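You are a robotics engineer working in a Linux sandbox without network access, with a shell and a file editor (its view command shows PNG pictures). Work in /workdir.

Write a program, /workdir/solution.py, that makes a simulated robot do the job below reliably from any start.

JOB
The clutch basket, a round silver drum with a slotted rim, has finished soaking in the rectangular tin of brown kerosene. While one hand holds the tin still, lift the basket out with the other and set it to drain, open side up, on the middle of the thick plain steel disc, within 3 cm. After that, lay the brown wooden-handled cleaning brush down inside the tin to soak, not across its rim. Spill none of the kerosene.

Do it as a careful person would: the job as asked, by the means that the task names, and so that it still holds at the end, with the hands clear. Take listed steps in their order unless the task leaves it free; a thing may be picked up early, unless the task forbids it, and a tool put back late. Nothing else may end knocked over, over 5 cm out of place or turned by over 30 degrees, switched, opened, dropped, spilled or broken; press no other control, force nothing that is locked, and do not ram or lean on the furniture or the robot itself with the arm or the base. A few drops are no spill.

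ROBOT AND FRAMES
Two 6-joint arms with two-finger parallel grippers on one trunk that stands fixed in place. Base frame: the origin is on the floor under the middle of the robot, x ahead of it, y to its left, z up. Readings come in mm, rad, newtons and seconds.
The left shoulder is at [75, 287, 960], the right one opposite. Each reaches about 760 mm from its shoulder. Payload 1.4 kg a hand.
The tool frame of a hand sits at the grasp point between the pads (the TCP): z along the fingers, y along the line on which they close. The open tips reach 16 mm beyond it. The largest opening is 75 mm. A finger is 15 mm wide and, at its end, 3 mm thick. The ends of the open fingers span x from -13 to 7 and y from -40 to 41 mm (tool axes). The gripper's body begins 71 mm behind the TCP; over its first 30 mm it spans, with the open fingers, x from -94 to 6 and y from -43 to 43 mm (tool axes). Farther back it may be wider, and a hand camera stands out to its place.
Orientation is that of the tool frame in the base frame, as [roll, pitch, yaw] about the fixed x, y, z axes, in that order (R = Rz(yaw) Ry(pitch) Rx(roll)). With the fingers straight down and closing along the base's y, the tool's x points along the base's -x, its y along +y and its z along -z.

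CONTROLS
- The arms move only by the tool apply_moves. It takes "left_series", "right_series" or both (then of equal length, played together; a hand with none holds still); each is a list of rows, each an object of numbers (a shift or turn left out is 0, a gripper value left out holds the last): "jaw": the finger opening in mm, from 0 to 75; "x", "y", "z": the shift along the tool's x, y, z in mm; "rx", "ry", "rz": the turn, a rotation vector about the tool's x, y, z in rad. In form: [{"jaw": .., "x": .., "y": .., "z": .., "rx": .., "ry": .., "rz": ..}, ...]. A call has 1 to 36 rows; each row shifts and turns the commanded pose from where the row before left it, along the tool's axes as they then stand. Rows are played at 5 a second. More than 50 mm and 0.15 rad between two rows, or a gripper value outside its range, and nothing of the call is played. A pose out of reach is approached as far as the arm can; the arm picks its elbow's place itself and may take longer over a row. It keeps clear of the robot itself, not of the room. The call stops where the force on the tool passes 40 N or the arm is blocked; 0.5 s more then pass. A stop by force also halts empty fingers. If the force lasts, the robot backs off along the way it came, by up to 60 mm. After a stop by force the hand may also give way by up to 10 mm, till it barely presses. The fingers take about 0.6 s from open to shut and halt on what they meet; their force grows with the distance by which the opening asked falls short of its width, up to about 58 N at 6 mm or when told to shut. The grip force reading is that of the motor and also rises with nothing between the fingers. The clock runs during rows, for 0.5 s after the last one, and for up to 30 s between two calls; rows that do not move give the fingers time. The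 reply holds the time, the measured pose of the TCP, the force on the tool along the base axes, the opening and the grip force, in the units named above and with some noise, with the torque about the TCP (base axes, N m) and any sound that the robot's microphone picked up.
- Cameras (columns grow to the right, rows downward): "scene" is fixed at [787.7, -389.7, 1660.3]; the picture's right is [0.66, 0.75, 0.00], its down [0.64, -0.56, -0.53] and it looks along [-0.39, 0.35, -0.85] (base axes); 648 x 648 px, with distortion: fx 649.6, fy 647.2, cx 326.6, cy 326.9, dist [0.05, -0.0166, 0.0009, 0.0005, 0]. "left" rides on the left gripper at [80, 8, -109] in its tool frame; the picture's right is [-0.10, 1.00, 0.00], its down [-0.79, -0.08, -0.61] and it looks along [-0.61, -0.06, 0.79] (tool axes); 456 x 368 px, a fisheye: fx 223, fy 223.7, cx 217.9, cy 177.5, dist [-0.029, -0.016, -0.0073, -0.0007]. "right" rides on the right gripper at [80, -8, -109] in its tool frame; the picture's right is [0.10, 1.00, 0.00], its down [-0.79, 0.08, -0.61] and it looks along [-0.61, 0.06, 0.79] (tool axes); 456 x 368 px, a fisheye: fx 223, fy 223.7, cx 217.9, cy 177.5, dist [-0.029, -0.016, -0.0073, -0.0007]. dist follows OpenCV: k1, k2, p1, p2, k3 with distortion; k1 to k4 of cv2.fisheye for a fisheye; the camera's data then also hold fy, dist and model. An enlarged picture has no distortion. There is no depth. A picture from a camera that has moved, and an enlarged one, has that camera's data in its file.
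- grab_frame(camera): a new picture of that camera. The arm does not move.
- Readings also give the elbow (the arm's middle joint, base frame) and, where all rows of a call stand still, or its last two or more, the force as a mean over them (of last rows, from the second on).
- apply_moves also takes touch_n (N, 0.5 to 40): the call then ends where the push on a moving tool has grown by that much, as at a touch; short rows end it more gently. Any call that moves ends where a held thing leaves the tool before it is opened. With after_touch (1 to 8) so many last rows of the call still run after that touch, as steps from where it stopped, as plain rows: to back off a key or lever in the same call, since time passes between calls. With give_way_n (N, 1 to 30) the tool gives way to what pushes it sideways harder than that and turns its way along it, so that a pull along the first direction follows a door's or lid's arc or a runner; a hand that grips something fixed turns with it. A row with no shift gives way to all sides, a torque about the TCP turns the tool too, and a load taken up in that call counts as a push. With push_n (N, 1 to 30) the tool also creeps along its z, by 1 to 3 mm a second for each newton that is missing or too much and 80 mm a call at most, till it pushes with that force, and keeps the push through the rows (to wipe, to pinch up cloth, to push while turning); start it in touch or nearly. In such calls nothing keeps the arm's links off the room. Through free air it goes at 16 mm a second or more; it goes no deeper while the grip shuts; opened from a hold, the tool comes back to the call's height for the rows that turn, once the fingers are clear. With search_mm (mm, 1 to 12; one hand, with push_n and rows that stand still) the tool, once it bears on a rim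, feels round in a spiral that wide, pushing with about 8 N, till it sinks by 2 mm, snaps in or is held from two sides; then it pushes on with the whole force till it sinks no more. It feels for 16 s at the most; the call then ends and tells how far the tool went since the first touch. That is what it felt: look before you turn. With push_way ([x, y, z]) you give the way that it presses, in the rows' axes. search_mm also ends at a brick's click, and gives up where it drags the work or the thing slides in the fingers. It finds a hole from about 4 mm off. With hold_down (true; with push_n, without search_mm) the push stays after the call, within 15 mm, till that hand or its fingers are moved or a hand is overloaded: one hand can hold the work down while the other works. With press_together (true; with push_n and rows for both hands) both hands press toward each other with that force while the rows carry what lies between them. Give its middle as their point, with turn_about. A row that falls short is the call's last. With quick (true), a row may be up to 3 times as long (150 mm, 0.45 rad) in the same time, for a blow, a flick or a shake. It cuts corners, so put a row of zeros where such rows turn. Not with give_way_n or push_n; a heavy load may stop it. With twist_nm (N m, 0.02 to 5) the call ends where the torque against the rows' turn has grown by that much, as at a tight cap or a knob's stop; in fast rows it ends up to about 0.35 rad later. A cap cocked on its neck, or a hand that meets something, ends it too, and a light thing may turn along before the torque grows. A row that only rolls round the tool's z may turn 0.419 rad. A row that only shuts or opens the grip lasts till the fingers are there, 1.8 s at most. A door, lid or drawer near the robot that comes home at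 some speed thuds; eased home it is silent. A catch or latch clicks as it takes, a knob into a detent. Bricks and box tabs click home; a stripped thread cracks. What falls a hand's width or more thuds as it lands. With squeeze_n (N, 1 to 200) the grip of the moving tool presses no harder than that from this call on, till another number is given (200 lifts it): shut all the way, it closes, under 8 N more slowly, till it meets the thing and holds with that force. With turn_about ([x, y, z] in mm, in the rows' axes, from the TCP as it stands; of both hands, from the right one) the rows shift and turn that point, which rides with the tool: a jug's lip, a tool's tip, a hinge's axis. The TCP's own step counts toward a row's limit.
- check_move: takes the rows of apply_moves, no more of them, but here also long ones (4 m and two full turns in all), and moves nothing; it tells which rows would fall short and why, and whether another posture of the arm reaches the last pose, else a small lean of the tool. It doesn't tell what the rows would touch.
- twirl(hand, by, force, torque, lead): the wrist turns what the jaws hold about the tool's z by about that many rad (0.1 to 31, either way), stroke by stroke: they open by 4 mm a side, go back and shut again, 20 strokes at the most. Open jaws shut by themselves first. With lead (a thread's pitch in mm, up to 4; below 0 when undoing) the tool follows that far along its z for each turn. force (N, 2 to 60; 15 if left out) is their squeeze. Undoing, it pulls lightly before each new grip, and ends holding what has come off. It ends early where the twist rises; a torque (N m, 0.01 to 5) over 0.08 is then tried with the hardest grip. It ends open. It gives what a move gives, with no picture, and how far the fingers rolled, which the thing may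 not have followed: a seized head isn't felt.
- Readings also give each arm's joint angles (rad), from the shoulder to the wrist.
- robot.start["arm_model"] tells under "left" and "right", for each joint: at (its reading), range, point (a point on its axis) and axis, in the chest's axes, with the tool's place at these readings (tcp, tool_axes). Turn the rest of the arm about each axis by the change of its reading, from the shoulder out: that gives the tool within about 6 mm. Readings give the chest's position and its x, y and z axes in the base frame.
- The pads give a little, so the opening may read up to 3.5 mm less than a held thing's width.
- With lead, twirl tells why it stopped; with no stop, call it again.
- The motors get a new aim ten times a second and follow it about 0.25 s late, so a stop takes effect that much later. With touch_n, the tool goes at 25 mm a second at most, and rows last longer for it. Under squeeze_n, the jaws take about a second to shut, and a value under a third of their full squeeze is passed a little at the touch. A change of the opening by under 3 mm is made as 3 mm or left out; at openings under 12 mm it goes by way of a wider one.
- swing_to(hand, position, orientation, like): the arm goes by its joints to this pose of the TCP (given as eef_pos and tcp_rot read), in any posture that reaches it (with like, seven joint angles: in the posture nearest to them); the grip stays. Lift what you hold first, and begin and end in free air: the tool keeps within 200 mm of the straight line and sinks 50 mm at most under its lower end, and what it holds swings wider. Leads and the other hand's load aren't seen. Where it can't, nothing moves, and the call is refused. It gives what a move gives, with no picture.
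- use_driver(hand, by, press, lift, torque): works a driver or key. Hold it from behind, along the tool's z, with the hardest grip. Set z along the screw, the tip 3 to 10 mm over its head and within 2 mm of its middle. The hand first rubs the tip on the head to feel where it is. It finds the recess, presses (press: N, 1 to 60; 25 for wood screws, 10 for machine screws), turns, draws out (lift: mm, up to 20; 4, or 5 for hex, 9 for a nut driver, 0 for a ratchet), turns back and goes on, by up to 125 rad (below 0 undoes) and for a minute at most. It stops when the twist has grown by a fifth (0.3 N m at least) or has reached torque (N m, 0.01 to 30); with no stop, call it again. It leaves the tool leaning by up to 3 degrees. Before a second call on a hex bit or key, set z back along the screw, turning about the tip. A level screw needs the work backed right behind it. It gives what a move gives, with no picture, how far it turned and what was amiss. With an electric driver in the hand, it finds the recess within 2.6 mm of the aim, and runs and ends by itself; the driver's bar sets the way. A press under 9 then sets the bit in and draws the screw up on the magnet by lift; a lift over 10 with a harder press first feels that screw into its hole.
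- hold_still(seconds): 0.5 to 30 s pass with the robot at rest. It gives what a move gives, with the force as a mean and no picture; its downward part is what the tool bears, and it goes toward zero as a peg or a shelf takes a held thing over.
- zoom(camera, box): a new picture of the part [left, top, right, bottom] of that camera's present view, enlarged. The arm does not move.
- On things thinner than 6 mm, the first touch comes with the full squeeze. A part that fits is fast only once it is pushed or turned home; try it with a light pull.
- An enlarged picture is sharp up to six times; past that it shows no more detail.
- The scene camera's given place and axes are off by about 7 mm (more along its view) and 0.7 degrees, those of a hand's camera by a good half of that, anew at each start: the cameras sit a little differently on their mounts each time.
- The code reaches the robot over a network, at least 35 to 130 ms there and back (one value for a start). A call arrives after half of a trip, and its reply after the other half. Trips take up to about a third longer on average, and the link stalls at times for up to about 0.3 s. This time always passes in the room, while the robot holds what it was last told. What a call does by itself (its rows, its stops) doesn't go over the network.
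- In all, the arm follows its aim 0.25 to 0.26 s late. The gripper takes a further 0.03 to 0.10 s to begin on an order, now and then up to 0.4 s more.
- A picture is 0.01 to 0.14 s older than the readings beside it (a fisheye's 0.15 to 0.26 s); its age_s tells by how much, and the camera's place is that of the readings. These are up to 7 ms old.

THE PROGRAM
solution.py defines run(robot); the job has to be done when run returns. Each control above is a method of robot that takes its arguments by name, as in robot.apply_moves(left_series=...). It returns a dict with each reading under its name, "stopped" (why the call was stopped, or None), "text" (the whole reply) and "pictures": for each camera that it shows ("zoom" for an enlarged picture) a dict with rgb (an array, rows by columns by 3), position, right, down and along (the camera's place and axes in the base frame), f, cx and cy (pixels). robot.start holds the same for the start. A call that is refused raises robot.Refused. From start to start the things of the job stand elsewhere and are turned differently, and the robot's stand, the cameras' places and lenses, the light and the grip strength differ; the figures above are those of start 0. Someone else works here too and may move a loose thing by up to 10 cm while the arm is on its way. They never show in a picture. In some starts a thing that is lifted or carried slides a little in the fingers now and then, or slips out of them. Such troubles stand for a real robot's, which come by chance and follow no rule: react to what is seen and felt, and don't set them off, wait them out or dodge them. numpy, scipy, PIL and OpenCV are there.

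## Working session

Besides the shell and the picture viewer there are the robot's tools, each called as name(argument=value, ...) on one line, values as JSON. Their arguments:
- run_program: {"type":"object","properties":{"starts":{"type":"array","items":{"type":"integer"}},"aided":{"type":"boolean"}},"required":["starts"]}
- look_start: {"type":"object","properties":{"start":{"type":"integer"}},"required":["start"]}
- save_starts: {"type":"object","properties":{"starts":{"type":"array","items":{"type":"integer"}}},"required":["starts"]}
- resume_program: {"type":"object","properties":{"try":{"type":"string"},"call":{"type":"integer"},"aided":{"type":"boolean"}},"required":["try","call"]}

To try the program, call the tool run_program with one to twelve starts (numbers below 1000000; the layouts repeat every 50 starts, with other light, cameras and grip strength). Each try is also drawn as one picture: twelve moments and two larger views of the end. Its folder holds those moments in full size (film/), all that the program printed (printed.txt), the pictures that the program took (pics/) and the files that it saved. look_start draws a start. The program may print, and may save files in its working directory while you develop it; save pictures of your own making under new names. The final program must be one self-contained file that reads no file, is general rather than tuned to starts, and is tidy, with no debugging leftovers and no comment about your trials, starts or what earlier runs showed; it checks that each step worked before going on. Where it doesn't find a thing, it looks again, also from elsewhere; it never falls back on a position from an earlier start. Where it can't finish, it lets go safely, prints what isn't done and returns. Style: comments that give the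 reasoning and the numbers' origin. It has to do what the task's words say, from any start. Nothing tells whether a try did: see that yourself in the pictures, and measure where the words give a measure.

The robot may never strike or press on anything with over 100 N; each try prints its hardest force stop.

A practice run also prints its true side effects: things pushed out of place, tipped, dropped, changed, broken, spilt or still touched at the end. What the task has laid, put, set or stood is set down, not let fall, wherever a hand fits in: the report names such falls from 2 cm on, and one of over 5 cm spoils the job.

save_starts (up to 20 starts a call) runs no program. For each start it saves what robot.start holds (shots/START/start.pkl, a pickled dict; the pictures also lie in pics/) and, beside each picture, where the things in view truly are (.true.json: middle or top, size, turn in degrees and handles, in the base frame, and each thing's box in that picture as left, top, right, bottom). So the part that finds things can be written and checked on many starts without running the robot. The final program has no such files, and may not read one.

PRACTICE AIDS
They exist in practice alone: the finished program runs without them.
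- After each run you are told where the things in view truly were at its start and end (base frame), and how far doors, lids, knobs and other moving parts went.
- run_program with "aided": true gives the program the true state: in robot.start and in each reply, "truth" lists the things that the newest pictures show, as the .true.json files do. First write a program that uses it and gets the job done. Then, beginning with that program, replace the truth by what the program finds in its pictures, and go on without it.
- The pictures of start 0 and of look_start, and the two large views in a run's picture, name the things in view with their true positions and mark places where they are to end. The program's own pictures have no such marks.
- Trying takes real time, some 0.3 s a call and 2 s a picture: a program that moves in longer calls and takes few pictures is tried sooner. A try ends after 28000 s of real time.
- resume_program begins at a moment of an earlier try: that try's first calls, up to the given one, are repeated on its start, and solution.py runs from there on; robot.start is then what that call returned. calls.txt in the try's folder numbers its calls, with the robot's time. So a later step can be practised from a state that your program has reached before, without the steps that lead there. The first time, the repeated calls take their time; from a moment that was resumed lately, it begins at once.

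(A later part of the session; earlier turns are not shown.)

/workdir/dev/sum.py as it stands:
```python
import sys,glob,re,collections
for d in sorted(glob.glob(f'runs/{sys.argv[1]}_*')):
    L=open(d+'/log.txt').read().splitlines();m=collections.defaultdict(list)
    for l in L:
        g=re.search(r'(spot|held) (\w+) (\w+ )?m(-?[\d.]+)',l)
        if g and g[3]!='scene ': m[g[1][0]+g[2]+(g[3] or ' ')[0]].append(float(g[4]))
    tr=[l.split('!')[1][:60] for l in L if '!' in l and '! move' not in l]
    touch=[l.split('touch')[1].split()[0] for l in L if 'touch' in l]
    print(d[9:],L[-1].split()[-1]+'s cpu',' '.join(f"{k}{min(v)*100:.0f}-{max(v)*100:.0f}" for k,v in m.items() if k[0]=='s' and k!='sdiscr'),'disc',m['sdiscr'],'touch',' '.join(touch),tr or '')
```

run_program(starts=[19,23,25,26,31,33,34,36], aided=true)

```text
start 19: the program ran to its end; ended at 286 s after 211 calls; force stops 0; side effects: none; picture: runs/022_start19/film.png
truly, at the start (base frame, mm): clutch basket middle [610.0, 20.0, 785.0], turned -90.0 degrees; kerosene wash tin middle [610.0, 20.0, 797.0], turned -90.0 degrees; steel anvil disc middle [624.0, -266.0, 773.0], turned 157.0 degrees; cleaning brush middle [514.0, 238.0, 767.0], turned -42.0 degrees
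truly, at the end (base frame, mm): clutch basket middle [626.0, -265.0, 808.0], turned -99.0 degrees; kerosene wash tin middle [610.0, 20.0, 797.0], turned -90.0 degrees; steel anvil disc middle [624.0, -266.0, 773.0], turned 157.0 degrees; cleaning brush middle [596.0, 38.0, 780.0], turned -56.0 degrees
truly, parts that move: main bearing ring turns from 0 (shut) to 360 (open) degrees: 0 at the start, 0 to 0 on the way, 0 at the end; connecting rod turns from 0 (shut) to 360 (open) degrees: 0 at the start, 0 to 0 on the way, 0 at the end; lower bearing ring turns from 0 (shut) to 360 (open) degrees: 0 at the start, 0 to 0 on the way, 0 at the end
Trying again: the disc is not where it was seen
Trying again: the left hand's grip missed (opening 0 mm)
Done: the basket drains on the disc and the brush soaks in the tin.

start 23: the program ran to its end; ended at 364 s after 259 calls; force stops 0; side effects: none; picture: runs/022_start23/film.png
truly, at the start (base frame, mm): clutch basket middle [510.0, 20.0, 785.0], turned -90.0 degrees; kerosene wash tin middle [510.0, 20.0, 797.0], turned -90.0 degrees; steel anvil disc middle [554.0, -176.0, 773.0], turned -159.0 degrees; cleaning brush middle [537.0, 292.0, 767.0], turned -30.0 degrees
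truly, at the end (base frame, mm): clutch basket middle [562.0, -175.0, 808.0], turned -114.0 degrees; kerosene wash tin middle [523.0, 4.0, 797.0], turned -89.0 degrees; steel anvil disc middle [554.0, -176.0, 773.0], turned -159.0 degrees; cleaning brush middle [506.0, 24.0, 780.0], turned -54.0 degrees
truly, parts that move: connecting rod turns from 0 (shut) to 360 (open) degrees: 0 at the start, 0 to 0 on the way, 0 at the end; main bearing ring turns from 0 (shut) to 360 (open) degrees: 0 at the start, 0 to 0 on the way, 0 at the end; lower bearing ring turns from 0 (shut) to 360 (open) degrees: 0 at the start, 0 to 0 on the way, 0 at the end
Trying again: something is in the way of the right hand
Trying again: something is in the way of the right hand
Trying again: the right hand stopped short: stopped in row 4 (right hand): the held thing left the tool; the commanded pose is now the measured one
Done: the basket drains on the disc and the brush soaks in the tin.

start 25: the program ran to its end; ended at 248 s after 174 calls; force stops 0; side effects: none; picture: runs/022_start25/film.png
truly, at the start (base frame, mm): clutch basket middle [560.0, -30.0, 785.0], turned -90.0 degrees; kerosene wash tin middle [560.0, -30.0, 797.0], turned -90.0 degrees; steel anvil disc middle [646.0, -385.0, 773.0], turned -49.0 degrees; cleaning brush middle [578.0, 189.0, 767.0], turned 10.0 degrees
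truly, at the end (base frame, mm): clutch basket middle [642.0, -380.0, 808.0], turned -112.0 degrees; kerosene wash tin middle [560.0, -31.0, 797.0], turned -90.0 degrees; steel anvil disc middle [646.0, -385.0, 773.0], turned -49.0 degrees; cleaning brush middle [544.0, -11.0, 780.0], turned -56.0 degrees
truly, parts that move: main bearing ring turns from 0 (shut) to 360 (open) degrees: 0 at the start, 0 to 0 on the way, 0 at the end; connecting rod turns from 0 (shut) to 360 (open) degrees: 0 at the start, 0 to 0 on the way, 0 at the end
Trying again: the disc is not where it was seen
Trying again: the right hand feels nothing under it
Trying again: the left hand's grip missed (opening 0 mm)
Done: the basket drains on the disc and the brush soaks in the tin.

start 26: the program ran to its end; ended at 290 s after 207 calls; force stops 0; side effects: none; picture: runs/022_start26/film.png
truly, at the start (base frame, mm): clutch basket middle [560.0, 20.0, 785.0], turned -90.0 degrees; kerosene wash tin middle [560.0, 20.0, 797.0], turned -90.0 degrees; steel anvil disc middle [431.0, -190.0, 773.0], turned -56.0 degrees; cleaning brush middle [450.0, 267.0, 767.0], turned -110.0 degrees
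truly, at the end (base frame, mm): clutch basket middle [440.0, -192.0, 808.0], turned -69.0 degrees; kerosene wash tin middle [561.0, 19.0, 797.0], turned -90.0 degrees; steel anvil disc middle [431.0, -190.0, 773.0], turned -56.0 degrees; cleaning brush middle [543.0, 38.0, 780.0], turned -56.0 degrees
Trying again: the left hand's grip missed (opening 0 mm)
Done: the basket drains on the disc and the brush soaks in the tin.

start 31: the program ran to its end; ended at 348 s after 245 calls; force stops 0; side effects: none; picture: runs/022_start31/film.png
truly, at the start (base frame, mm): clutch basket middle [510.0, -30.0, 785.0], turned -90.0 degrees; kerosene wash tin middle [510.0, -30.0, 797.0], turned -90.0 degrees; steel anvil disc middle [531.0, -349.0, 773.0], turned 134.0 degrees; cleaning brush middle [563.0, 196.0, 767.0], turned 141.0 degrees
truly, at the end (base frame, mm): clutch basket middle [521.0, -360.0, 808.0], turned -91.0 degrees; kerosene wash tin middle [510.0, -30.0, 797.0], turned -90.0 degrees; steel anvil disc middle [531.0, -349.0, 773.0], turned 134.0 degrees; cleaning brush middle [494.0, -11.0, 780.0], turned -56.0 degrees
truly, parts that move: connecting rod turns from 0 (shut) to 360 (open) degrees: 0 at the start, 0 to 0 on the way, 0 at the end; lower bearing ring turns from 0 (shut) to 360 (open) degrees: 0 at the start, 0 to 0 on the way, 0 at the end; main bearing ring turns from 0 (shut) to 360 (open) degrees: 0 at the start, 0 to 0 on the way, 0 at the end
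Trying again: the left hand's grip missed (opening 0 mm)
Done: the basket drains on the disc and the brush soaks in the tin.

start 33: the program ran to its end; ended at 257 s after 190 calls; force stops 0; side effects: none; picture: runs/022_start33/film.png
truly, at the start (base frame, mm): clutch basket middle [560.0, 20.0, 785.0], turned -90.0 degrees; kerosene wash tin middle [560.0, 20.0, 797.0], turned -90.0 degrees; steel anvil disc middle [462.0, -276.0, 773.0], turned 160.0 degrees; cleaning brush middle [544.0, 239.0, 767.0], turned 35.0 degrees
truly, at the end (base frame, mm): clutch basket middle [474.0, -275.0, 808.0], turned -83.0 degrees; kerosene wash tin middle [561.0, 19.0, 797.0], turned -90.0 degrees; steel anvil disc middle [462.0, -276.0, 773.0], turned 160.0 degrees; cleaning brush middle [545.0, 38.0, 780.0], turned -58.0 degrees
truly, parts that move: connecting rod turns from 0 (shut) to 360 (open) degrees: 0 at the start, 0 to 0 on the way, 0 at the end
Trying again: the left hand's grip missed (opening 0 mm)
Done: the basket drains on the disc and the brush soaks in the tin.

start 34: the program crashed; ended at 88 s after 66 calls; force stops 0; side effects: none; picture: runs/022_start34/film.png
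truly, at the start (base frame, mm): clutch basket middle [560.0, 20.0, 785.0], turned -90.0 degrees; kerosene wash tin middle [560.0, 20.0, 797.0], turned -90.0 degrees; steel anvil disc middle [586.0, -257.0, 773.0], turned 33.0 degrees; cleaning brush middle [514.0, 310.0, 767.0], turned 156.0 degrees
truly, at the end (base frame, mm): clutch basket middle [560.0, 20.0, 785.0], turned -90.0 degrees; kerosene wash tin middle [560.0, 20.0, 797.0], turned -90.0 degrees; steel anvil disc middle [586.0, -257.0, 773.0], turned 33.0 degrees; cleaning brush middle [514.0, 310.0, 767.0], turned 156.0 degrees
 of the above exception, another exception occurred:

Traceback (most recent call last):
  File "solution.py", line 1427, in run
    try: _run(robot)
         ~~~~^^^^^^^
  File "solution.py", line 1342, in run
    job.achieve(job.right, job.drain_basket, tries=10)
    ~~~~~~~~~~~^^^^^^^^^^^^^^^^^^^^^^^^^^^^^^^^^^^^^^^
  File "solution.py", line 1301, in achieve
    if step():
       ~~~~^^
  File "solution.py", line 1219, in drain_basket
    self.lift_basket()
    ~~~~~~~~~~~~~~~~^^
  File "solution.py", line 1197, in lift_basket
    grasp = self.come_over(hand, basket, lambda: basket_grasps(
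  File "solution.py", line 1447, in come
    goal = _come(self, hand, thing, plan)
  File "solution.py", line 1110, in come_over
    goal, stage = choose(hand, plan()), 0
                               ~~~~^^
  File "solution.py", line 1197, in <lambda>
    grasp = self.come_over(hand, basket, lambda: basket_grasps(
                                                 ~~~~~~~~~~~~~^
  File "solution.py", line 899, in basket_grasps
    options, (*_, halfway, top) = [], way_out(basket, tin)
                                      ~~~~~~~^^^^^^^^^^^^^
  File "solution.py", line 919, in way_out
    if beside_tin(tin, basket[:3, 3])[0] < 0:
       ~~~~~~~~~~^^^^^^^^^^^^^^^^^^^^
  File "solution.py", line 140, in beside_tin
    local = place(inverse(tin), points)
                  ~~~~~~~^^^^^
  File "solution.py", line 69, in inverse
    return np.linalg.inv(pose)
           ~~~~~~~~~~~~~^^^^^^
numpy.linalg.LinAlgError: 0-dimensional array given. Array must be at least two-dimensional

start 36: the program ran to its end; ended at 248 s after 186 calls; force stops 0; side effects: none; picture: runs/022_start36/film.png
truly, at the start (base frame, mm): clutch basket middle [560.0, 20.0, 785.0], turned -90.0 degrees; kerosene wash tin middle [560.0, 20.0, 797.0], turned -90.0 degrees; steel anvil disc middle [504.0, -277.0, 773.0], turned 80.0 degrees; cleaning brush middle [513.0, 302.0, 767.0], turned -179.0 degrees
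truly, at the end (base frame, mm): clutch basket middle [486.0, -295.0, 808.0], turned -92.0 degrees; kerosene wash tin middle [561.0, 19.0, 797.0], turned -90.0 degrees; steel anvil disc middle [504.0, -277.0, 773.0], turned 80.0 degrees; cleaning brush middle [544.0, 36.0, 780.0], turned -55.0 degrees
truly, parts that move: connecting rod turns from 0 (shut) to 360 (open) degrees: 0 at the start, 0 to 0 on the way, 0 at the end
Trying again: the left hand's grip missed (opening 0 mm)
Done: the basket drains on the disc and the brush soaks in the tin.
```

```bash
cd /workdir && wc -l src/*.py && python3 dev/sum.py 022 && cat runs/022_start34/log.txt | cut -c1-220 | tail -70
```

```text
  151 src/10_geometry.py
  370 src/20_vision.py
  307 src/30_hand.py
  523 src/40_job.py
 1351 total
start19 46s cpu stinl39-57 stinr33-41 sbasketr26-55 sbrushl55-79 disc [0.02, 0.06, 0.09, 0.76, 0.78, 0.37, 0.52, 0.18] touch -10.7 2.2 8.5 -13.3 -2.8 -2.9 [" grip the left hand's grip missed (opening 0 mm)"]
start23 79s cpu stinl34-60 stinr30-44 sbasketr20-59 sbrushl51-77 disc [0.56, 0.55, 0.15, 0.18, 0.33, 0.61, 0.15] touch -4.7 4.6 8.3 -2.8 [' lower something is in the way of the right hand', ' lower something is in the way of the right hand', ' play the right hand stopped short: stopped in row 4 (right ']
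start25 36s cpu stinl29-47 stinr34-41 sbasketr55-70 sbrushl50-73 disc [0.01, 0.0, 0.0, 0.57, 0.01, 0.01, 0.52, 0.59, 0.12] touch -5.3 _down -0.8 7.7 -3.9 [' touch_down the right hand feels nothing under it', " grip the left hand's grip missed (opening 0 mm)"]
start26 47s cpu stinl35-52 stinr36-45 sbasketr25-56 sbrushl53-70 disc [0.4, 0.51, 0.44, 0.55, 0.0] touch 7.8 -0.7 -7.4 -0.7 7.3 -2.4 [" grip the left hand's grip missed (opening 0 mm)"]
start31 50s cpu stinl33-59 stinr33-40 sbasketr21-68 sbrushl40-86 disc [0.46, 0.56, 0.52, 0.49, 0.1] touch -4.2 0.2 -7.1 10.2 8.3 -5.7 0.7 -5.3 [" grip the left hand's grip missed (opening 0 mm)"]
start33 44s cpu stinl39-58 stinr37-38 sbasketr24-52 sbrushl54-78 disc [0.53, 0.69, 0.21, 0.28, 0.52, 0.0] touch -0.2 2.2 5.1 3.4 5.5 -8.5 [" grip the left hand's grip missed (opening 0 mm)"]
start34 37s cpu stinl20-38 disc [] touch  
start36 30s cpu stinl34-58 stinr33-42 sbasketr56-71 sbrushl56-88 disc [0.46, 0.73, 0.0] touch -7.2 2.1 -5.6 -4.3 -4.5 -6.0 [" grip the left hand's grip missed (opening 0 mm)"]
  0.0 #0 spot tin scene m0.36 [562.2  21.2 835. ] y-1 p-0 r0 hand [ 0.   0.  -0.5 -0.  -0.  -0. ] T[560.0, 20.0, 797.0] y-90.0 s0
  0.0 #1 spot brush scene m0.67 [520.9 311.5 772.5] y155 p-1 r0 hand [ 0.   0.   0.9 -0.  -0.  -0. ] T[514.0, 310.0, 767.0] y156.0 s1
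  0.0 #2 spot disc scene m0.66 [ 579.7 -247.6  786. ] y-0 p-0 r0 hand [ 0.   0.   8.8 -0.  -0.  -0. ] T[586.0, -257.0, 773.0] y33.0 s0
  0.0 #3 spot basket scene m0.77 [563.   24.8 806. ] y-1 p-0 r0 hand [ 0.   0.  -0.8 -0.  -0.  -0. ] T[560.0, 20.0, 785.0] y-90.0 s0
  0.0 FAKE early disc [ 546.4 -336.5  786. ] y-0 p-0 r0
  0.0 FAKE early brush [527.1 406.3 772.5] y-175 p-1 r-1
  6.8 left plan [513.8 127.2 825. ] az-1 t37
  9.4 #4 spot tin left m0.36 [536.8  26.1 835. ] y-3 p-0 r0 hand [-1.7  2.  -0.8 -4.4 -4.7 -0.4] T[560.0, 20.0, 797.0] y-90.0 s0
 12.5 #5 spot tin left m0.38 [534.7  24.7 835. ] y-3 p-0 r0 hand [ 0.1  0.1 -1.4  0.1  0.4  0.1] T[560.0, 20.0, 797.0] y-90.0 s0
 15.3 #6 spot tin left m0.25 [535.2  26.9 835. ] y-3 p-0 r0 hand [-0.  -0.1 -0.1 -0.2  0.  -0.1] T[560.0, 20.0, 797.0] y-90.0 s0
 18.5 #7 spot tin left m0.30 [531.5  23.8 835. ] y-2 p-0 r0 hand [ 1.2  0.3 -0.4 -0.6  3.5  0.1] T[560.0, 20.0, 797.0] y-90.0 s0
 22.2 #8 spot tin left m0.21 [536.8  24.1 835. ] y-3 p-0 r0 hand [-0.8  0.3  0.6 -2.5 -0.3 -1.4] T[560.0, 20.0, 797.0] y-90.0 s0
 25.3 #9 spot tin scene m0.35 [562.3  21.2 835. ] y-1 p-0 r0 hand [ 0.   0.  -0.4 -0.  -0.  -0. ] T[560.0, 20.0, 797.0] y-90.0 s0
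 27.4 left plan [513.8 127.2 825. ] az-1 t37
 30.4 #10 spot tin left m0.38 [537.   24.5 835. ] y-2 p-0 r0 hand [ 0.1  0.6 -1.7 -0.5  0.8 -0.2] T[560.0, 20.0, 797.0] y-90.0 s0
 33.6 #11 spot tin left m0.36 [535.5  24.2 835. ] y-3 p-0 r0 hand [ 0.1  0.   1.7 -0.1 -0.5  0.1] T[560.0, 20.0, 797.0] y-90.0 s0
 36.5 #12 spot tin left m0.24 [537.6  28.3 835. ] y-2 p-0 r0 hand [ 0.   0.1  0.7 -0.1 -0.1  0.2] T[560.0, 20.0, 797.0] y-90.0 s0
 39.8 #13 spot tin left m0.31 [534.3  24.9 835. ] y-1 p-0 r0 hand [ 1.5 -0.2  0.6 -0.6  3.4  0.9] T[560.0, 20.0, 797.0] y-90.0 s0
 43.6 #14 spot tin left m0.21 [537.6  23.8 835. ] y-2 p-0 r0 hand [-0.8  0.2  0.2 -2.4 -0.5 -1.4] T[560.0, 20.0, 797.0] y-90.0 s0
 46.4 #15 spot tin scene m0.36 [562.2  21.2 835. ] y-1 p-0 r0 hand [ 0.   0.  -0.4 -0.  -0.  -0. ] T[560.0, 20.0, 797.0] y-90.0 s0
 48.5 left plan [513.8 127.2 825. ] az-1 t37
 50.5 #16 spot tin left m0.36 [537.9  24.  835. ] y-2 p-0 r0 hand [ 0.7 -0.1 -1.1  0.1  0.6 -0. ] T[560.0, 20.0, 797.0] y-90.0 s0
 53.4 #17 spot tin left m0.36 [536.5  24.  835. ] y-3 p-0 r0 hand [ 0.1 -0.   1.3  0.  -0.4  0.1] T[560.0, 20.0, 797.0] y-90.0 s0
 56.3 #18 spot tin left m0.24 [536.4  27.7 835. ] y-2 p-0 r0 hand [ 0.  -0.2  0.7 -0.2 -0.1 -0.1] T[560.0, 20.0, 797.0] y-90.0 s0
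 59.6 #19 spot tin left m0.33 [533.9  23.4 835. ] y-2 p-0 r0 hand [ 1.1  0.2  0.7 -0.5  2.8  0.1] T[560.0, 20.0, 797.0] y-90.0 s0
 63.4 #20 spot tin left m0.20 [538.6  23.2 835. ] y-3 p-0 r0 hand [-0.8  0.4  0.7 -2.3 -0.  -1.1] T[560.0, 20.0, 797.0] y-90.0 s0
 66.2 #21 spot tin scene m0.35 [562.2  21.2 835. ] y-1 p-0 r0 hand [ 0.   0.  -0.4 -0.  -0.  -0. ] T[560.0, 20.0, 797.0] y-90.0 s0
 68.3 left plan [513.8 127.3 825. ] az-1 t37
 70.3 #22 spot tin left m0.35 [540.2  23.8 835. ] y-2 p-0 r0 hand [ 0.8 -0.  -0.4 -0.1  0.6 -0.1] T[560.0, 20.0, 797.0] y-90.0 s0
 73.2 #23 spot tin left m0.36 [538.5  23.9 835. ] y-3 p-0 r0 hand [ 0.1 -0.   1.3 -0.  -0.4  0.1] T[560.0, 20.0, 797.0] y-90.0 s0
 76.1 #24 spot tin left m0.23 [538.9  26.4 835. ] y-2 p-0 r0 hand [-0.  -0.2  0.  -0.  -0.  -0.1] T[560.0, 20.0, 797.0] y-90.0 s0
 79.3 #25 spot tin left m0.32 [537.5  24.6 835. ] y-1 p-0 r0 hand [ 1.4 -0.2  0.9 -0.5  3.1  1. ] T[560.0, 20.0, 797.0] y-90.0 s0
 82.9 #26 spot tin left m0.22 [540.1  23.2 835. ] y-2 p-0 r0 hand [-0.6  0.3  0.7 -2.2  0.1 -1. ] T[560.0, 20.0, 797.0] y-90.0 s0
 87.9 cpu 37
```

```bash
cd /workdir && cat src/40_job.py
```

```text
# ------------------------------------------------------------------------------- planning

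# Openings in mm. The tin's wall and the tabs are under 5 mm thick and the handle is 22 mm wide,
# which leaves 12 mm or more on each side; inside the tin the fingers only just let go.
WALL_OPENING, TAB_OPENING, HANDLE_OPENING, TIN_OPENING = 40, 30, 56, 30
BRUSH_DIP = 10                          # degrees; its head is then 35 mm lower than its end


def choose(hand, options, former=None, loyalty=0):
    """The first pose of the best option (merit, pose, later poses) that the hand can follow.

    Merits count like mm of room. A stretched arm costs up to 10. The former choice gains by
    the loyalty, so that the hand does not waver between two that are about as good.
    """
    def rank(option):
        same = loyalty and apart(option[1], former) < 8 and angle(option[1], former) < 4
        return option[0] + loyalty * same
    best, best_merit = None, -np.inf
    eases = {}                          # many options share a pose, which is tried only once
    for merit, (_, first, *later) in sorted(((rank(option), option) for option in options),
                                            key=lambda ranked: -ranked[0]):
        if merit <= best_merit:
            break
        ease = 1.0
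        for pose in (first, *later):
            if ease > 0 and id(pose) not in eases:
                eases[id(pose)] = hand.ease(pose)
                if pose is first and eases[id(pose)] > 0 and not hand.ease(hand.over(pose)):
                    eases[id(pose)] = 0.0
            ease = min(ease, eases.get(id(pose), 0.0))
        if ease > 0 and merit - 10 * (1 - ease) > best_merit:
            best, best_merit = first, merit - 10 * (1 - ease)
    if best is None:
        raise OutOfReach(f"the {hand.name} hand does not reach that far")
    return best


def wall_grasps(tin):
    """Pinches of the tin's left wall, 26 mm deep.

    Set 50 mm short of the wall's middle and tilted by about 37 degrees, the gripper's body
    stays 15 mm from the rising basket.
    """
    quarters = round(-heading(tin) / 90)
    wall = tin @ turn(z=90 * quarters) @ shift(-50, TIN_HALF[(quarters + 1) % 2], -10)
    return [(-abs(tilt - 37), wall @ pointing(tilt), raised(wall, 50) @ pointing(tilt))
            for tilt in range(25, 50, 3)]


def tab_pinches(basket, tin):
    """Pinches of one tab of the rim, fingertips on the basket's floor.

    The basket is wider than the jaws open, so it hangs from one side and only a deep grip
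    keeps it level. The less the hand is tilted, the better its camera sees into the tin.
    """
    options = []
    for tab, facing, tilt in itertools.product(TAB_ANGLES, (90, -90), range(26, 57, 3)):
        pose = (basket @ turn(z=tab) @ shift(np.mean(TAB_RADII), 0, -TAB_HEIGHT) @ turn(z=facing)
                @ standing(tilt))
        room = room_round(pose, TAB_OPENING, tin) if abs(azimuth(pose)) < 80 else 0
        if room > 2:
            # Room counts twice up to 8 mm, which is twice what the cameras get wrong.
            merit = min(room, 8) + min(room, 12) - 0.2 * lean(pose) - 0.03 * abs(azimuth(pose))
            options.append((merit, pose))
    return options


def basket_grasps(basket, disc, tin, other_tool):
    """Those pinches that pass the other hand, with a way to the disc."""
    options, (*_, halfway, top) = [], way_out(basket, tin)
    for merit, pose in tab_pinches(basket, tin):
        held = inverse(pose) @ basket
        above, lifted = shift(*35 * basket[:3, 2]) @ pose, halfway @ inverse(held)
        if min(room_between(pose, other_tool), room_between(lifted, other_tool)) > 20:
            # The scene camera may have seen the disc up to 25 mm too near.
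            for farther in (0, 25):
                ends = disc_placings(top @ inverse(held), held, shift(farther) @ disc, tin)
                options += [(merit + farther / 5, pose, above, lifted, *end) for _, *end in ends]
    return options


def way_out(basket, tin):
    """Poses that take the basket up, level and clear of everything.

    It leaves the tin near the middle. The first steps are short: the arm sags as it takes
    the weight and has to learn it.
    """
    end = levelled(basket)
    end[2, 3] = CLEAR_Z + 6
    if beside_tin(tin, basket[:3, 3])[0] < 0:
        end[:2, 3] = tin[:2, 3] - (2, 6)
    way = []
    for part in (0.1, 0.25, 0.5, 0.75, 1):
        way.append(between(basket, end, part))
        way[-1][:2, 3] = between(basket, end, min(2 * part, 1))[:2, 3]
    return way


def disc_placings(tool, held, disc, tin):
    """Tool poses that stand the held basket on the middle of the disc, the less turned the better.

    The soft wrist swings 5 mm forward as the disc takes the weight, so they lie that far back.
    """
    on_disc = shift(*disc[:3, 3]) @ turn(z=heading(tool @ held)) @ shift(z=BASKET_HEIGHT)
    options = []
    for yaw in range(-60, 61, 20):
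        pose = on_disc @ turn(z=yaw) @ inverse(held)
        pose = shift(*-5 * radial(azimuth(pose))) @ pose
        if room_round(pose, TAB_OPENING, tin) > 10:
            options.append((-0.2 * abs(yaw), pose, raised(pose, 50)))
    return options


def tin_placings(held, tin):
    """Ways into the tin for the held brush, the roomier the better; each begins at its entry.

    The brush (204 mm) goes into the tin (168 x 208 mm inside) only near a diagonal. It is held
    head down and ends with its bristles 6 mm from a corner's walls and 3 mm over the floor.
    The hand's camera has to see the tin: tilted by over 40 degrees it would look past it, and
    a brush that points back at it would hide it.
    """
    if held[0, 0] > 0:
        return []
    inside, underside = TIN_HALF - 1.3, BRUSH_OUTLINE - (0, 0, BRUSH_HEIGHT)
    options = []
    for yaw, mirror, end in itertools.product((55, 58, 61), (1, -1), (0, 180)):
        slope = turn(z=end + mirror * yaw) @ turn(y=BRUSH_DIP)
        corner, outline = np.sign(slope[:2, 0]), place(slope, underside)
        toward_corner = outline[:, :2] * corner
        berth = shift(*corner * (inside - 6 - toward_corner.max(0)),
                      TIN_FLOOR + 3 - TIN_HEIGHT - outline[:, 2].min())
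        pose = tin @ berth @ slope @ inverse(held)
        room = room_round(pose, TIN_OPENING, tin)
        if room > 1 and abs(azimuth(pose)) < 100 and lean(pose) < 40:
            handle_gap = (2 * inside - 6 - np.ptp(toward_corner, axis=0)).min()
            entry = shift(*-way_in(pose @ held).sum(0)) @ pose
            options.append((min(room, 8) + 0.7 * handle_gap, entry, raised(entry, 55), pose))
    return options


def way_in(brush):
    """The three shifts that take the dipped brush from its entry into its berth.

    It enters well short of the corner, where only its head is below the rim. Going forward
    then takes the handle's end over the near wall, so each end has all of the slack in turn.
    The bristles may have met the corner by then and would jam there, so it draws back a little.
    """
    along = radial(heading(brush))
    return np.array([28 * along, -5 * along, (0, 0, -49)])


def bench_placings(held, tin):
    """Tool poses that lay the brush down left of the tin, turned for a grasp that fits into it.

    That is 480 mm ahead, where the wrist turns farthest either way. All rank below the tin.
    """
    options = []
    for y, yaw in itertools.product((260, 330), range(-115, -30, 15)):
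        pose = shift(480, tin[1, 3] + y, BENCH_Z + BRUSH_HEIGHT) @ turn(z=yaw) @ inverse(held)
        if abs(azimuth(pose)) < 120 and room_round(pose, HANDLE_OPENING, tin) > 15:
            options.append((-0.1 * abs(yaw + 55) - 0.02 * y, pose))
    return options


def handle_grasps(brush, tin):
    """Grasps across the brush's handle, with a way into the tin or else to a better place.

    Only a hand that faces along the brush, with the right tilt, gets down into the tin. The
    hand may come at the handle askew where it must: the closing jaws turn the light brush.
    """
    options = []
    for x, facing, tilt in itertools.product((-30, -40, -50, -20), (0, 180), (8, 14, 20, 26, 31, 36, 41, 47)):
        spot, tool = shift(x, 0, -BRUSH_HEIGHT), turn(z=facing) @ standing(tilt)
        held = inverse(spot @ tool)
        ends = tin_placings(held, tin) + bench_placings(held, tin)
        for skew in (0, -15, 15, -30, 30, -40, 40):
            pose = brush @ spot @ turn(z=skew) @ tool
            swings_free = skew == 0 or tin_gap(tin, place(pose @ held, BRUSH_OUTLINE)).min() > 15
            if abs(azimuth(pose)) < 120 and swings_free and room_round(pose, HANDLE_OPENING, tin) > 4:
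                # The handle is widest at -30 mm, and the camera sees the brush best at 26 degrees.
                merit = -0.015 * skew ** 2 - 0.05 * abs(x + 30) - 0.007 * (tilt - 26) ** 2
                options += [(merit + end_merit, pose, *end) for end_merit, *end in ends]
    return options


# -------------------------------------------------------------------------------- the job

class Job:
    """The left hand holds the tin and lays the brush in; the right hand moves the basket."""

    def __init__(self, robot):
        self.robot = robot
        self.left, self.right = Hand(robot, "left"), Hand(robot, "right")
        self.tin, self.basket, self.disc, self.brush = job_things()

    # Looking

    def picture(self, camera):
        return self.robot.grab_frame(camera=camera)["pictures"][camera]

    def view(self, hand, picture):
        """The view of a hand's camera, less what the thing in its fingers hides."""
        view = View(picture, hand)
        if hand.carried:
            view.hide(place(hand.pose @ hand.held, hand.carried.bulk))
        return view

    def spot(self, thing, view, area):
        return thing.spot(view, area, None if thing is self.tin else self.tin.pose)

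    def at_tin(self, thing):
        return self.tin.pose is not None and beside_tin(self.tin.pose, thing.pose[:3, 3])[0] < 0

    def recognise(self, hand, thing, picture):
        """Seek a thing up to 130 mm from where it was last seen: someone may have moved it."""
        sighting = self.spot(thing, self.view(hand, picture), around(thing.pose, 130))
        if sighting.merit > thing.sure:
            hand.correct(sighting.tool)
            thing.pose = sighting.pose
        return sighting.merit > thing.sure

    def glance(self, hand, thing):
        """Whether a thing is seen in a new picture; with it, the hand's own error is seen."""
        picture = self.picture(hand.name)
        if hand.carried:
            self.see_held(hand, picture)
        if thing is not self.tin and self.at_tin(thing):
            self.recognise(hand, self.tin, picture)     # its wide rim shows that error best
        return self.recognise(hand, thing, picture)

    def look(self, hand, thing):
        """See a thing anew from close by, else from farther back and from the hand's own side."""
        here = hand.pose
        seen = self.glance(hand, thing)
        for back, aside in ((70, 0), (30, 110)):
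            other = hand.over(raised(shift(*-back * radial(azimuth(here)) + (0, hand.side * aside, 0))
                                     @ hand.over(here), 40))
            if not seen and hand.ease(other):
                hand.doubt = hand.FIRST_DOUBT
                hand.travel(other, within=np.inf)
                seen = self.glance(hand, thing)
        if not seen:
            thing.pose = None
            raise Trouble(f"the {thing.name} is not where it was seen")
        if apart(hand.pose, here) > 25:
            hand.travel(here)

    def see_held(self, hand, picture):
        """Measure how the carried thing lies: it can slide along the pads and swivel on them."""
        view = View(picture, hand)
        axes = hand.pose[:3, :3]
        view.doubt = block_diag(axes, axes) * [5, 3, 5, *np.radians([1.5, 4, 1.5])]
        sighting = fit(view, hand.carried.shape, hand.pose @ hand.held, spread(), self.tin.pose, 40)
        if sighting.merit > 0.25:           # low, as the fingers hide half of it
            hand.held = inverse(sighting.tool) @ sighting.pose

    def survey(self, hand):
        """Views of the bench: from the scene camera, then with the hand at other places."""
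        yield View(self.picture("scene"))
        for x, y, z in ((330, 330, 1000), (330, 100, 1000), (450, 100, 930), (470, 350, 930)):
            hand.travel(shift(x, hand.side * y, z) @ pointing(5), within=np.inf)
            yield self.view(hand, self.picture(hand.name))
            yield View(self.picture("scene"))

    def need(self, hand, *things):
        """Look all over the bench for those things that are not yet found, or lost."""
        for thing in things:
            if thing.pose is None:
                sightings = (self.spot(thing, view, WORK_AREA) for view in self.survey(hand))
                thing.pose = next((seen.pose for seen in sightings if seen.merit > thing.sure), None)
            if thing.pose is None:
                raise Trouble(f"the {thing.name} is nowhere to be seen")

    # Moving

    def come_over(self, hand, thing, plan):
        """Come down toward a planned pose at a thing, looking at each stage; returns the pose.

        Each look gives a new plan. If that differs by much, the hand starts again from above.
        """
        goal, stage = choose(hand, plan()), 0
        for looks in range(1, 9):
            viewpoints, before = hand.viewpoints(goal), thing.pose
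            hand.travel(viewpoints[stage])
            self.look(hand, thing)
            former, goal = goal, choose(hand, plan(), thing.pose @ inverse(before) @ goal, 3 * looks)
            stage = 0 if apart(goal, former) > 15 or angle(goal, former) > 8 else stage + 1
            if stage == len(viewpoints):
                return goal
        raise Trouble(f"the {thing.name} is seen somewhere else at each look")

    def pick(self, hand, thing, grasp, widest, feel):
        """Grip just above what the fingertips feel under them: the height seen is 4 mm unsure.

        Both things are held far from their middle, so it takes the full squeeze.
        """
        up = thing.pose[:3, 2]
        if lean(thing.pose) > 10:
            hand.lower(shift(*35 * up) @ grasp)
        hand.lower(shift(*6 * up) @ grasp)
        if feel:
            grasp = raised(grasp, hand.touch_down(grasp) + 1)
        hand.step_to(grasp, 40)
        hand.grip(200, widest)
        hand.carried, hand.held = thing, inverse(hand.pose) @ thing.pose
        hand.way_back = [grasp]

    def let_go(self, hand, opening):
        """Open, and draw back to see how the thing has come to rest."""
        thing = hand.carried
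        thing.pose = hand.pose @ hand.held
        hand.release(opening)
        hand.move(raised(hand.pose, 40), 60)        # straight up while among walls or tabs
        hand.move(hand.over(hand.pose), 80, within=5)
        self.look(hand, thing)

    def set_down(self, hand, goal, opening):
        hand.lower(raised(goal, 10))
        hand.touch_down(goal)
        self.let_go(hand, opening)

    def put_back(self, hand):
        """Return the carried thing by the way that it was lifted."""
        hand.travel(hand.way_back[0])
        for pose in hand.way_back[1:-1]:
            hand.lower(pose)
        self.set_down(hand, hand.way_back[-1], TAB_OPENING)

    # The basket

    def hold_tin(self):
        hand = self.left
        self.need(hand, self.tin)
        hand.jaws(WALL_OPENING)
        grasp = self.come_over(hand, self.tin, lambda: wall_grasps(self.tin.pose))
        hand.lower(grasp)
        hand.grip(20, widest=9)             # 20 N hold the thin wall without bending it
        return True

    def basket_on_disc(self):
        basket, disc = self.basket.pose, self.disc.pose
        # 20 mm, as 10 of the 30 mm allowed are kept for what the cameras get wrong.
        return apart(basket, disc) < 20 and abs(basket[2, 3] - disc[2, 3] - BASKET_HEIGHT) < 8

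    def centre_basket(self):
        """A basket that has fallen against the right wall leaves no room for a finger there.

        The left hand slides it back by its free side.
        """
        hand, basket = self.left, self.basket
        self.leave_tin()
        self.need(hand, basket)
        hand.jaws(TAB_OPENING)
        grasp = self.come_over(hand, basket, lambda: tab_pinches(basket.pose, self.tin.pose))
        self.pick(hand, basket, grasp, widest=10, feel=lean(basket.pose) < 10)
        with contextlib.suppress(Trouble):      # however far it gets, it stays in the tin
            hand.move(shift(*self.tin.pose[:2, 3] - basket.pose[:2, 3]) @ grasp, 30, within=5)
        self.let_go(hand, TAB_OPENING)
        return apart(basket.pose, self.tin.pose) < 15

    def lift_basket(self):
        hand, basket = self.right, self.basket
        self.need(hand, self.disc, basket)
        if self.at_tin(basket) and not self.left.shut:
            self.achieve(self.left, self.hold_tin, tries=4)
        hand.jaws(TAB_OPENING)
        try:
            grasp = self.come_over(hand, basket, lambda: basket_grasps(
                basket.pose, self.disc.pose, self.tin.pose, self.left.pose))
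        except OutOfReach:
            if not self.at_tin(basket) or apart(basket.pose, self.tin.pose) < 10:
                raise
            self.clear(hand)
            self.achieve(self.left, self.centre_basket, tries=3)
            return
        if self.basket_on_disc():
            return
        # A basket that leans after a fall would slide away under a touch.
        self.pick(hand, basket, grasp, widest=10, feel=lean(basket.pose) < 10)
        *way, top = [pose @ inverse(hand.held) for pose in way_out(basket.pose, self.tin.pose)]
        for pose in (*way, hand.over(top, 0)):
            hand.move(pose, 60, within=4)
            hand.way_back.insert(0, pose)
        if self.at_tin(basket):
            self.robot.hold_still(seconds=2)        # the kerosene runs off into the tin

    def drain_basket(self):
        hand, disc = self.right, self.disc
        if not hand.carried:
            self.lift_basket()
        if hand.carried:
            self.need(hand, disc)
            goal = self.come_over(hand, disc, lambda: disc_placings(
                hand.pose, hand.held, disc.pose, self.tin.pose))
            self.set_down(hand, goal, TAB_OPENING)
            # The basket hides a disc that is right under it; one that was moved shows beside it.
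            view = View(self.picture(hand.name), hand)
            view.hide(place(self.basket.pose, self.basket.bulk))
            sighting = self.spot(disc, view, around(disc.pose, 130))
            if sighting.merit > disc.sure:
                disc.pose = sighting.pose
        return self.basket_on_disc()

    def leave_tin(self):
        hand = self.left
        hand.release(WALL_OPENING)
        hand.move(hand.over(hand.pose), 80, within=5)
        self.need(hand, self.tin)
        self.look(hand, self.tin)
        return True

    # The brush

    def brush_in_tin(self):
        """Whether both ends of the brush are inside the walls and well below the rim."""
        ends = place(self.brush.pose, [(HANDLE_PROFILE[0, 0], 0, 0), (FERRULE_PROFILE[1, 0], 0, 0)])
        level, height = beside_tin(self.tin.pose, ends)
        return level.max() < 10 and height.max() < -15

    def lift_brush(self):
        hand, brush = self.left, self.brush
        hand.jaws(HANDLE_OPENING)
        grasp = self.come_over(hand, brush, lambda: handle_grasps(brush.pose, self.tin.pose))
        if self.brush_in_tin():
            return
        self.pick(hand, brush, grasp, widest=32, feel=brush.pose[2, 3] < BENCH_Z + 20)
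        # The jaws have turned the handle straight and drawn it into their middle.
        skew = (azimuth(hand.pose) - heading(brush.pose) + 90) % 180 - 90
        gripped = shift(inverse(hand.held)[0, 3])
        hand.held = hand.held @ gripped @ turn(z=skew) @ inverse(gripped)
        hand.held[1, 3] = 0
        hand.move(hand.over(hand.way_back[0]), 80, within=5)
        hand.way_back.insert(0, hand.pose)
        self.see_held(hand, self.picture(hand.name))

    def lay_brush(self):
        """Into the tin; if this grasp does not allow that, onto the bench to be taken anew."""
        hand, tin = self.left, self.tin
        try:
            entry = self.come_over(hand, tin, lambda: tin_placings(hand.held, tin.pose))
        except OutOfReach:
            goal = choose(hand, bench_placings(hand.held, tin.pose))
            hand.travel(hand.over(goal))
            self.set_down(hand, goal, HANDLE_OPENING)
            return
        forward, back, down = way_in(entry @ hand.held)
        hand.lower(entry)
        hand.step_to(shift(*forward) @ entry, 30)
        came = forward * (difference(entry, hand.pose)[:3] @ forward) / (forward @ forward)
        hand.step_to(shift(*came + back) @ entry, 30)
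        hand.lower(shift(*came + back + down) @ entry)
        self.let_go(hand, TIN_OPENING)

    def soak_brush(self):
        hand = self.left
        self.need(hand, self.tin)
        if not hand.carried:
            self.need(hand, self.brush)
            if not self.brush_in_tin():
                self.lift_brush()
        if hand.carried:
            self.lay_brush()
        return self.brush_in_tin()

    # Trying, and giving up

    def achieve(self, hand, step, tries):
        """Repeat a step till it reports its goal met; each try goes on from how things are."""
        reason = "it did not end where it should"
        for _ in range(tries):
            try:
                if step():
                    return
            except Trouble as trouble:
                reason = str(trouble)
                print(f"Trying again: {reason}")
                self.back_off(hand)
                if hand.carried and isinstance(trouble, OutOfReach):
                    with contextlib.suppress(Trouble):
                        self.put_back(hand)         # so that it can be grasped another way
        raise Trouble(reason)

    def back_off(self, hand):
        """Rise clear, keeping what is still carried. What has slipped out lies about below."""
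        dropped = None if hand.grips() else hand.carried
        with contextlib.suppress(Trouble):
            if dropped:
                dropped.pose = hand.pose @ hand.held
            if dropped or hand.shut and not hand.carried:
                hand.release(min(hand.opening + 25, 75))
            hand.move(hand.over(hand.pose), 80, within=8)
        if dropped:
            with contextlib.suppress(Trouble):
                self.look(hand, dropped)

    def clear(self, hand):
        """Put back what is still carried, let go, and take the hand out of the way."""
        with contextlib.suppress(Trouble):
            if hand.carried:
                self.put_back(hand)
        with contextlib.suppress(Trouble):
            if hand.shut:
                hand.release(WALL_OPENING)
            hand.travel(shift(280, hand.side * 220, 1010) @ pointing(0), within=np.inf)


def run(robot):
    job = Job(robot)
    left_to_do = "the basket is not on the disc and the brush is not in the tin"
    try:
        job.need(job.left, job.tin, job.brush)
        job.need(job.right, job.disc, job.basket)
        job.achieve(job.right, job.drain_basket, tries=10)
        left_to_do = "the brush is not in the tin"
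        job.clear(job.right)
        job.achieve(job.left, job.leave_tin, tries=3)
        job.achieve(job.left, job.soak_brush, tries=12)
        print("Done: the basket drains on the disc and the brush soaks in the tin.")
    except Trouble as trouble:
        print(f"Not done: {left_to_do} ({trouble}).")
        job.clear(job.right)
    job.clear(job.left)
```

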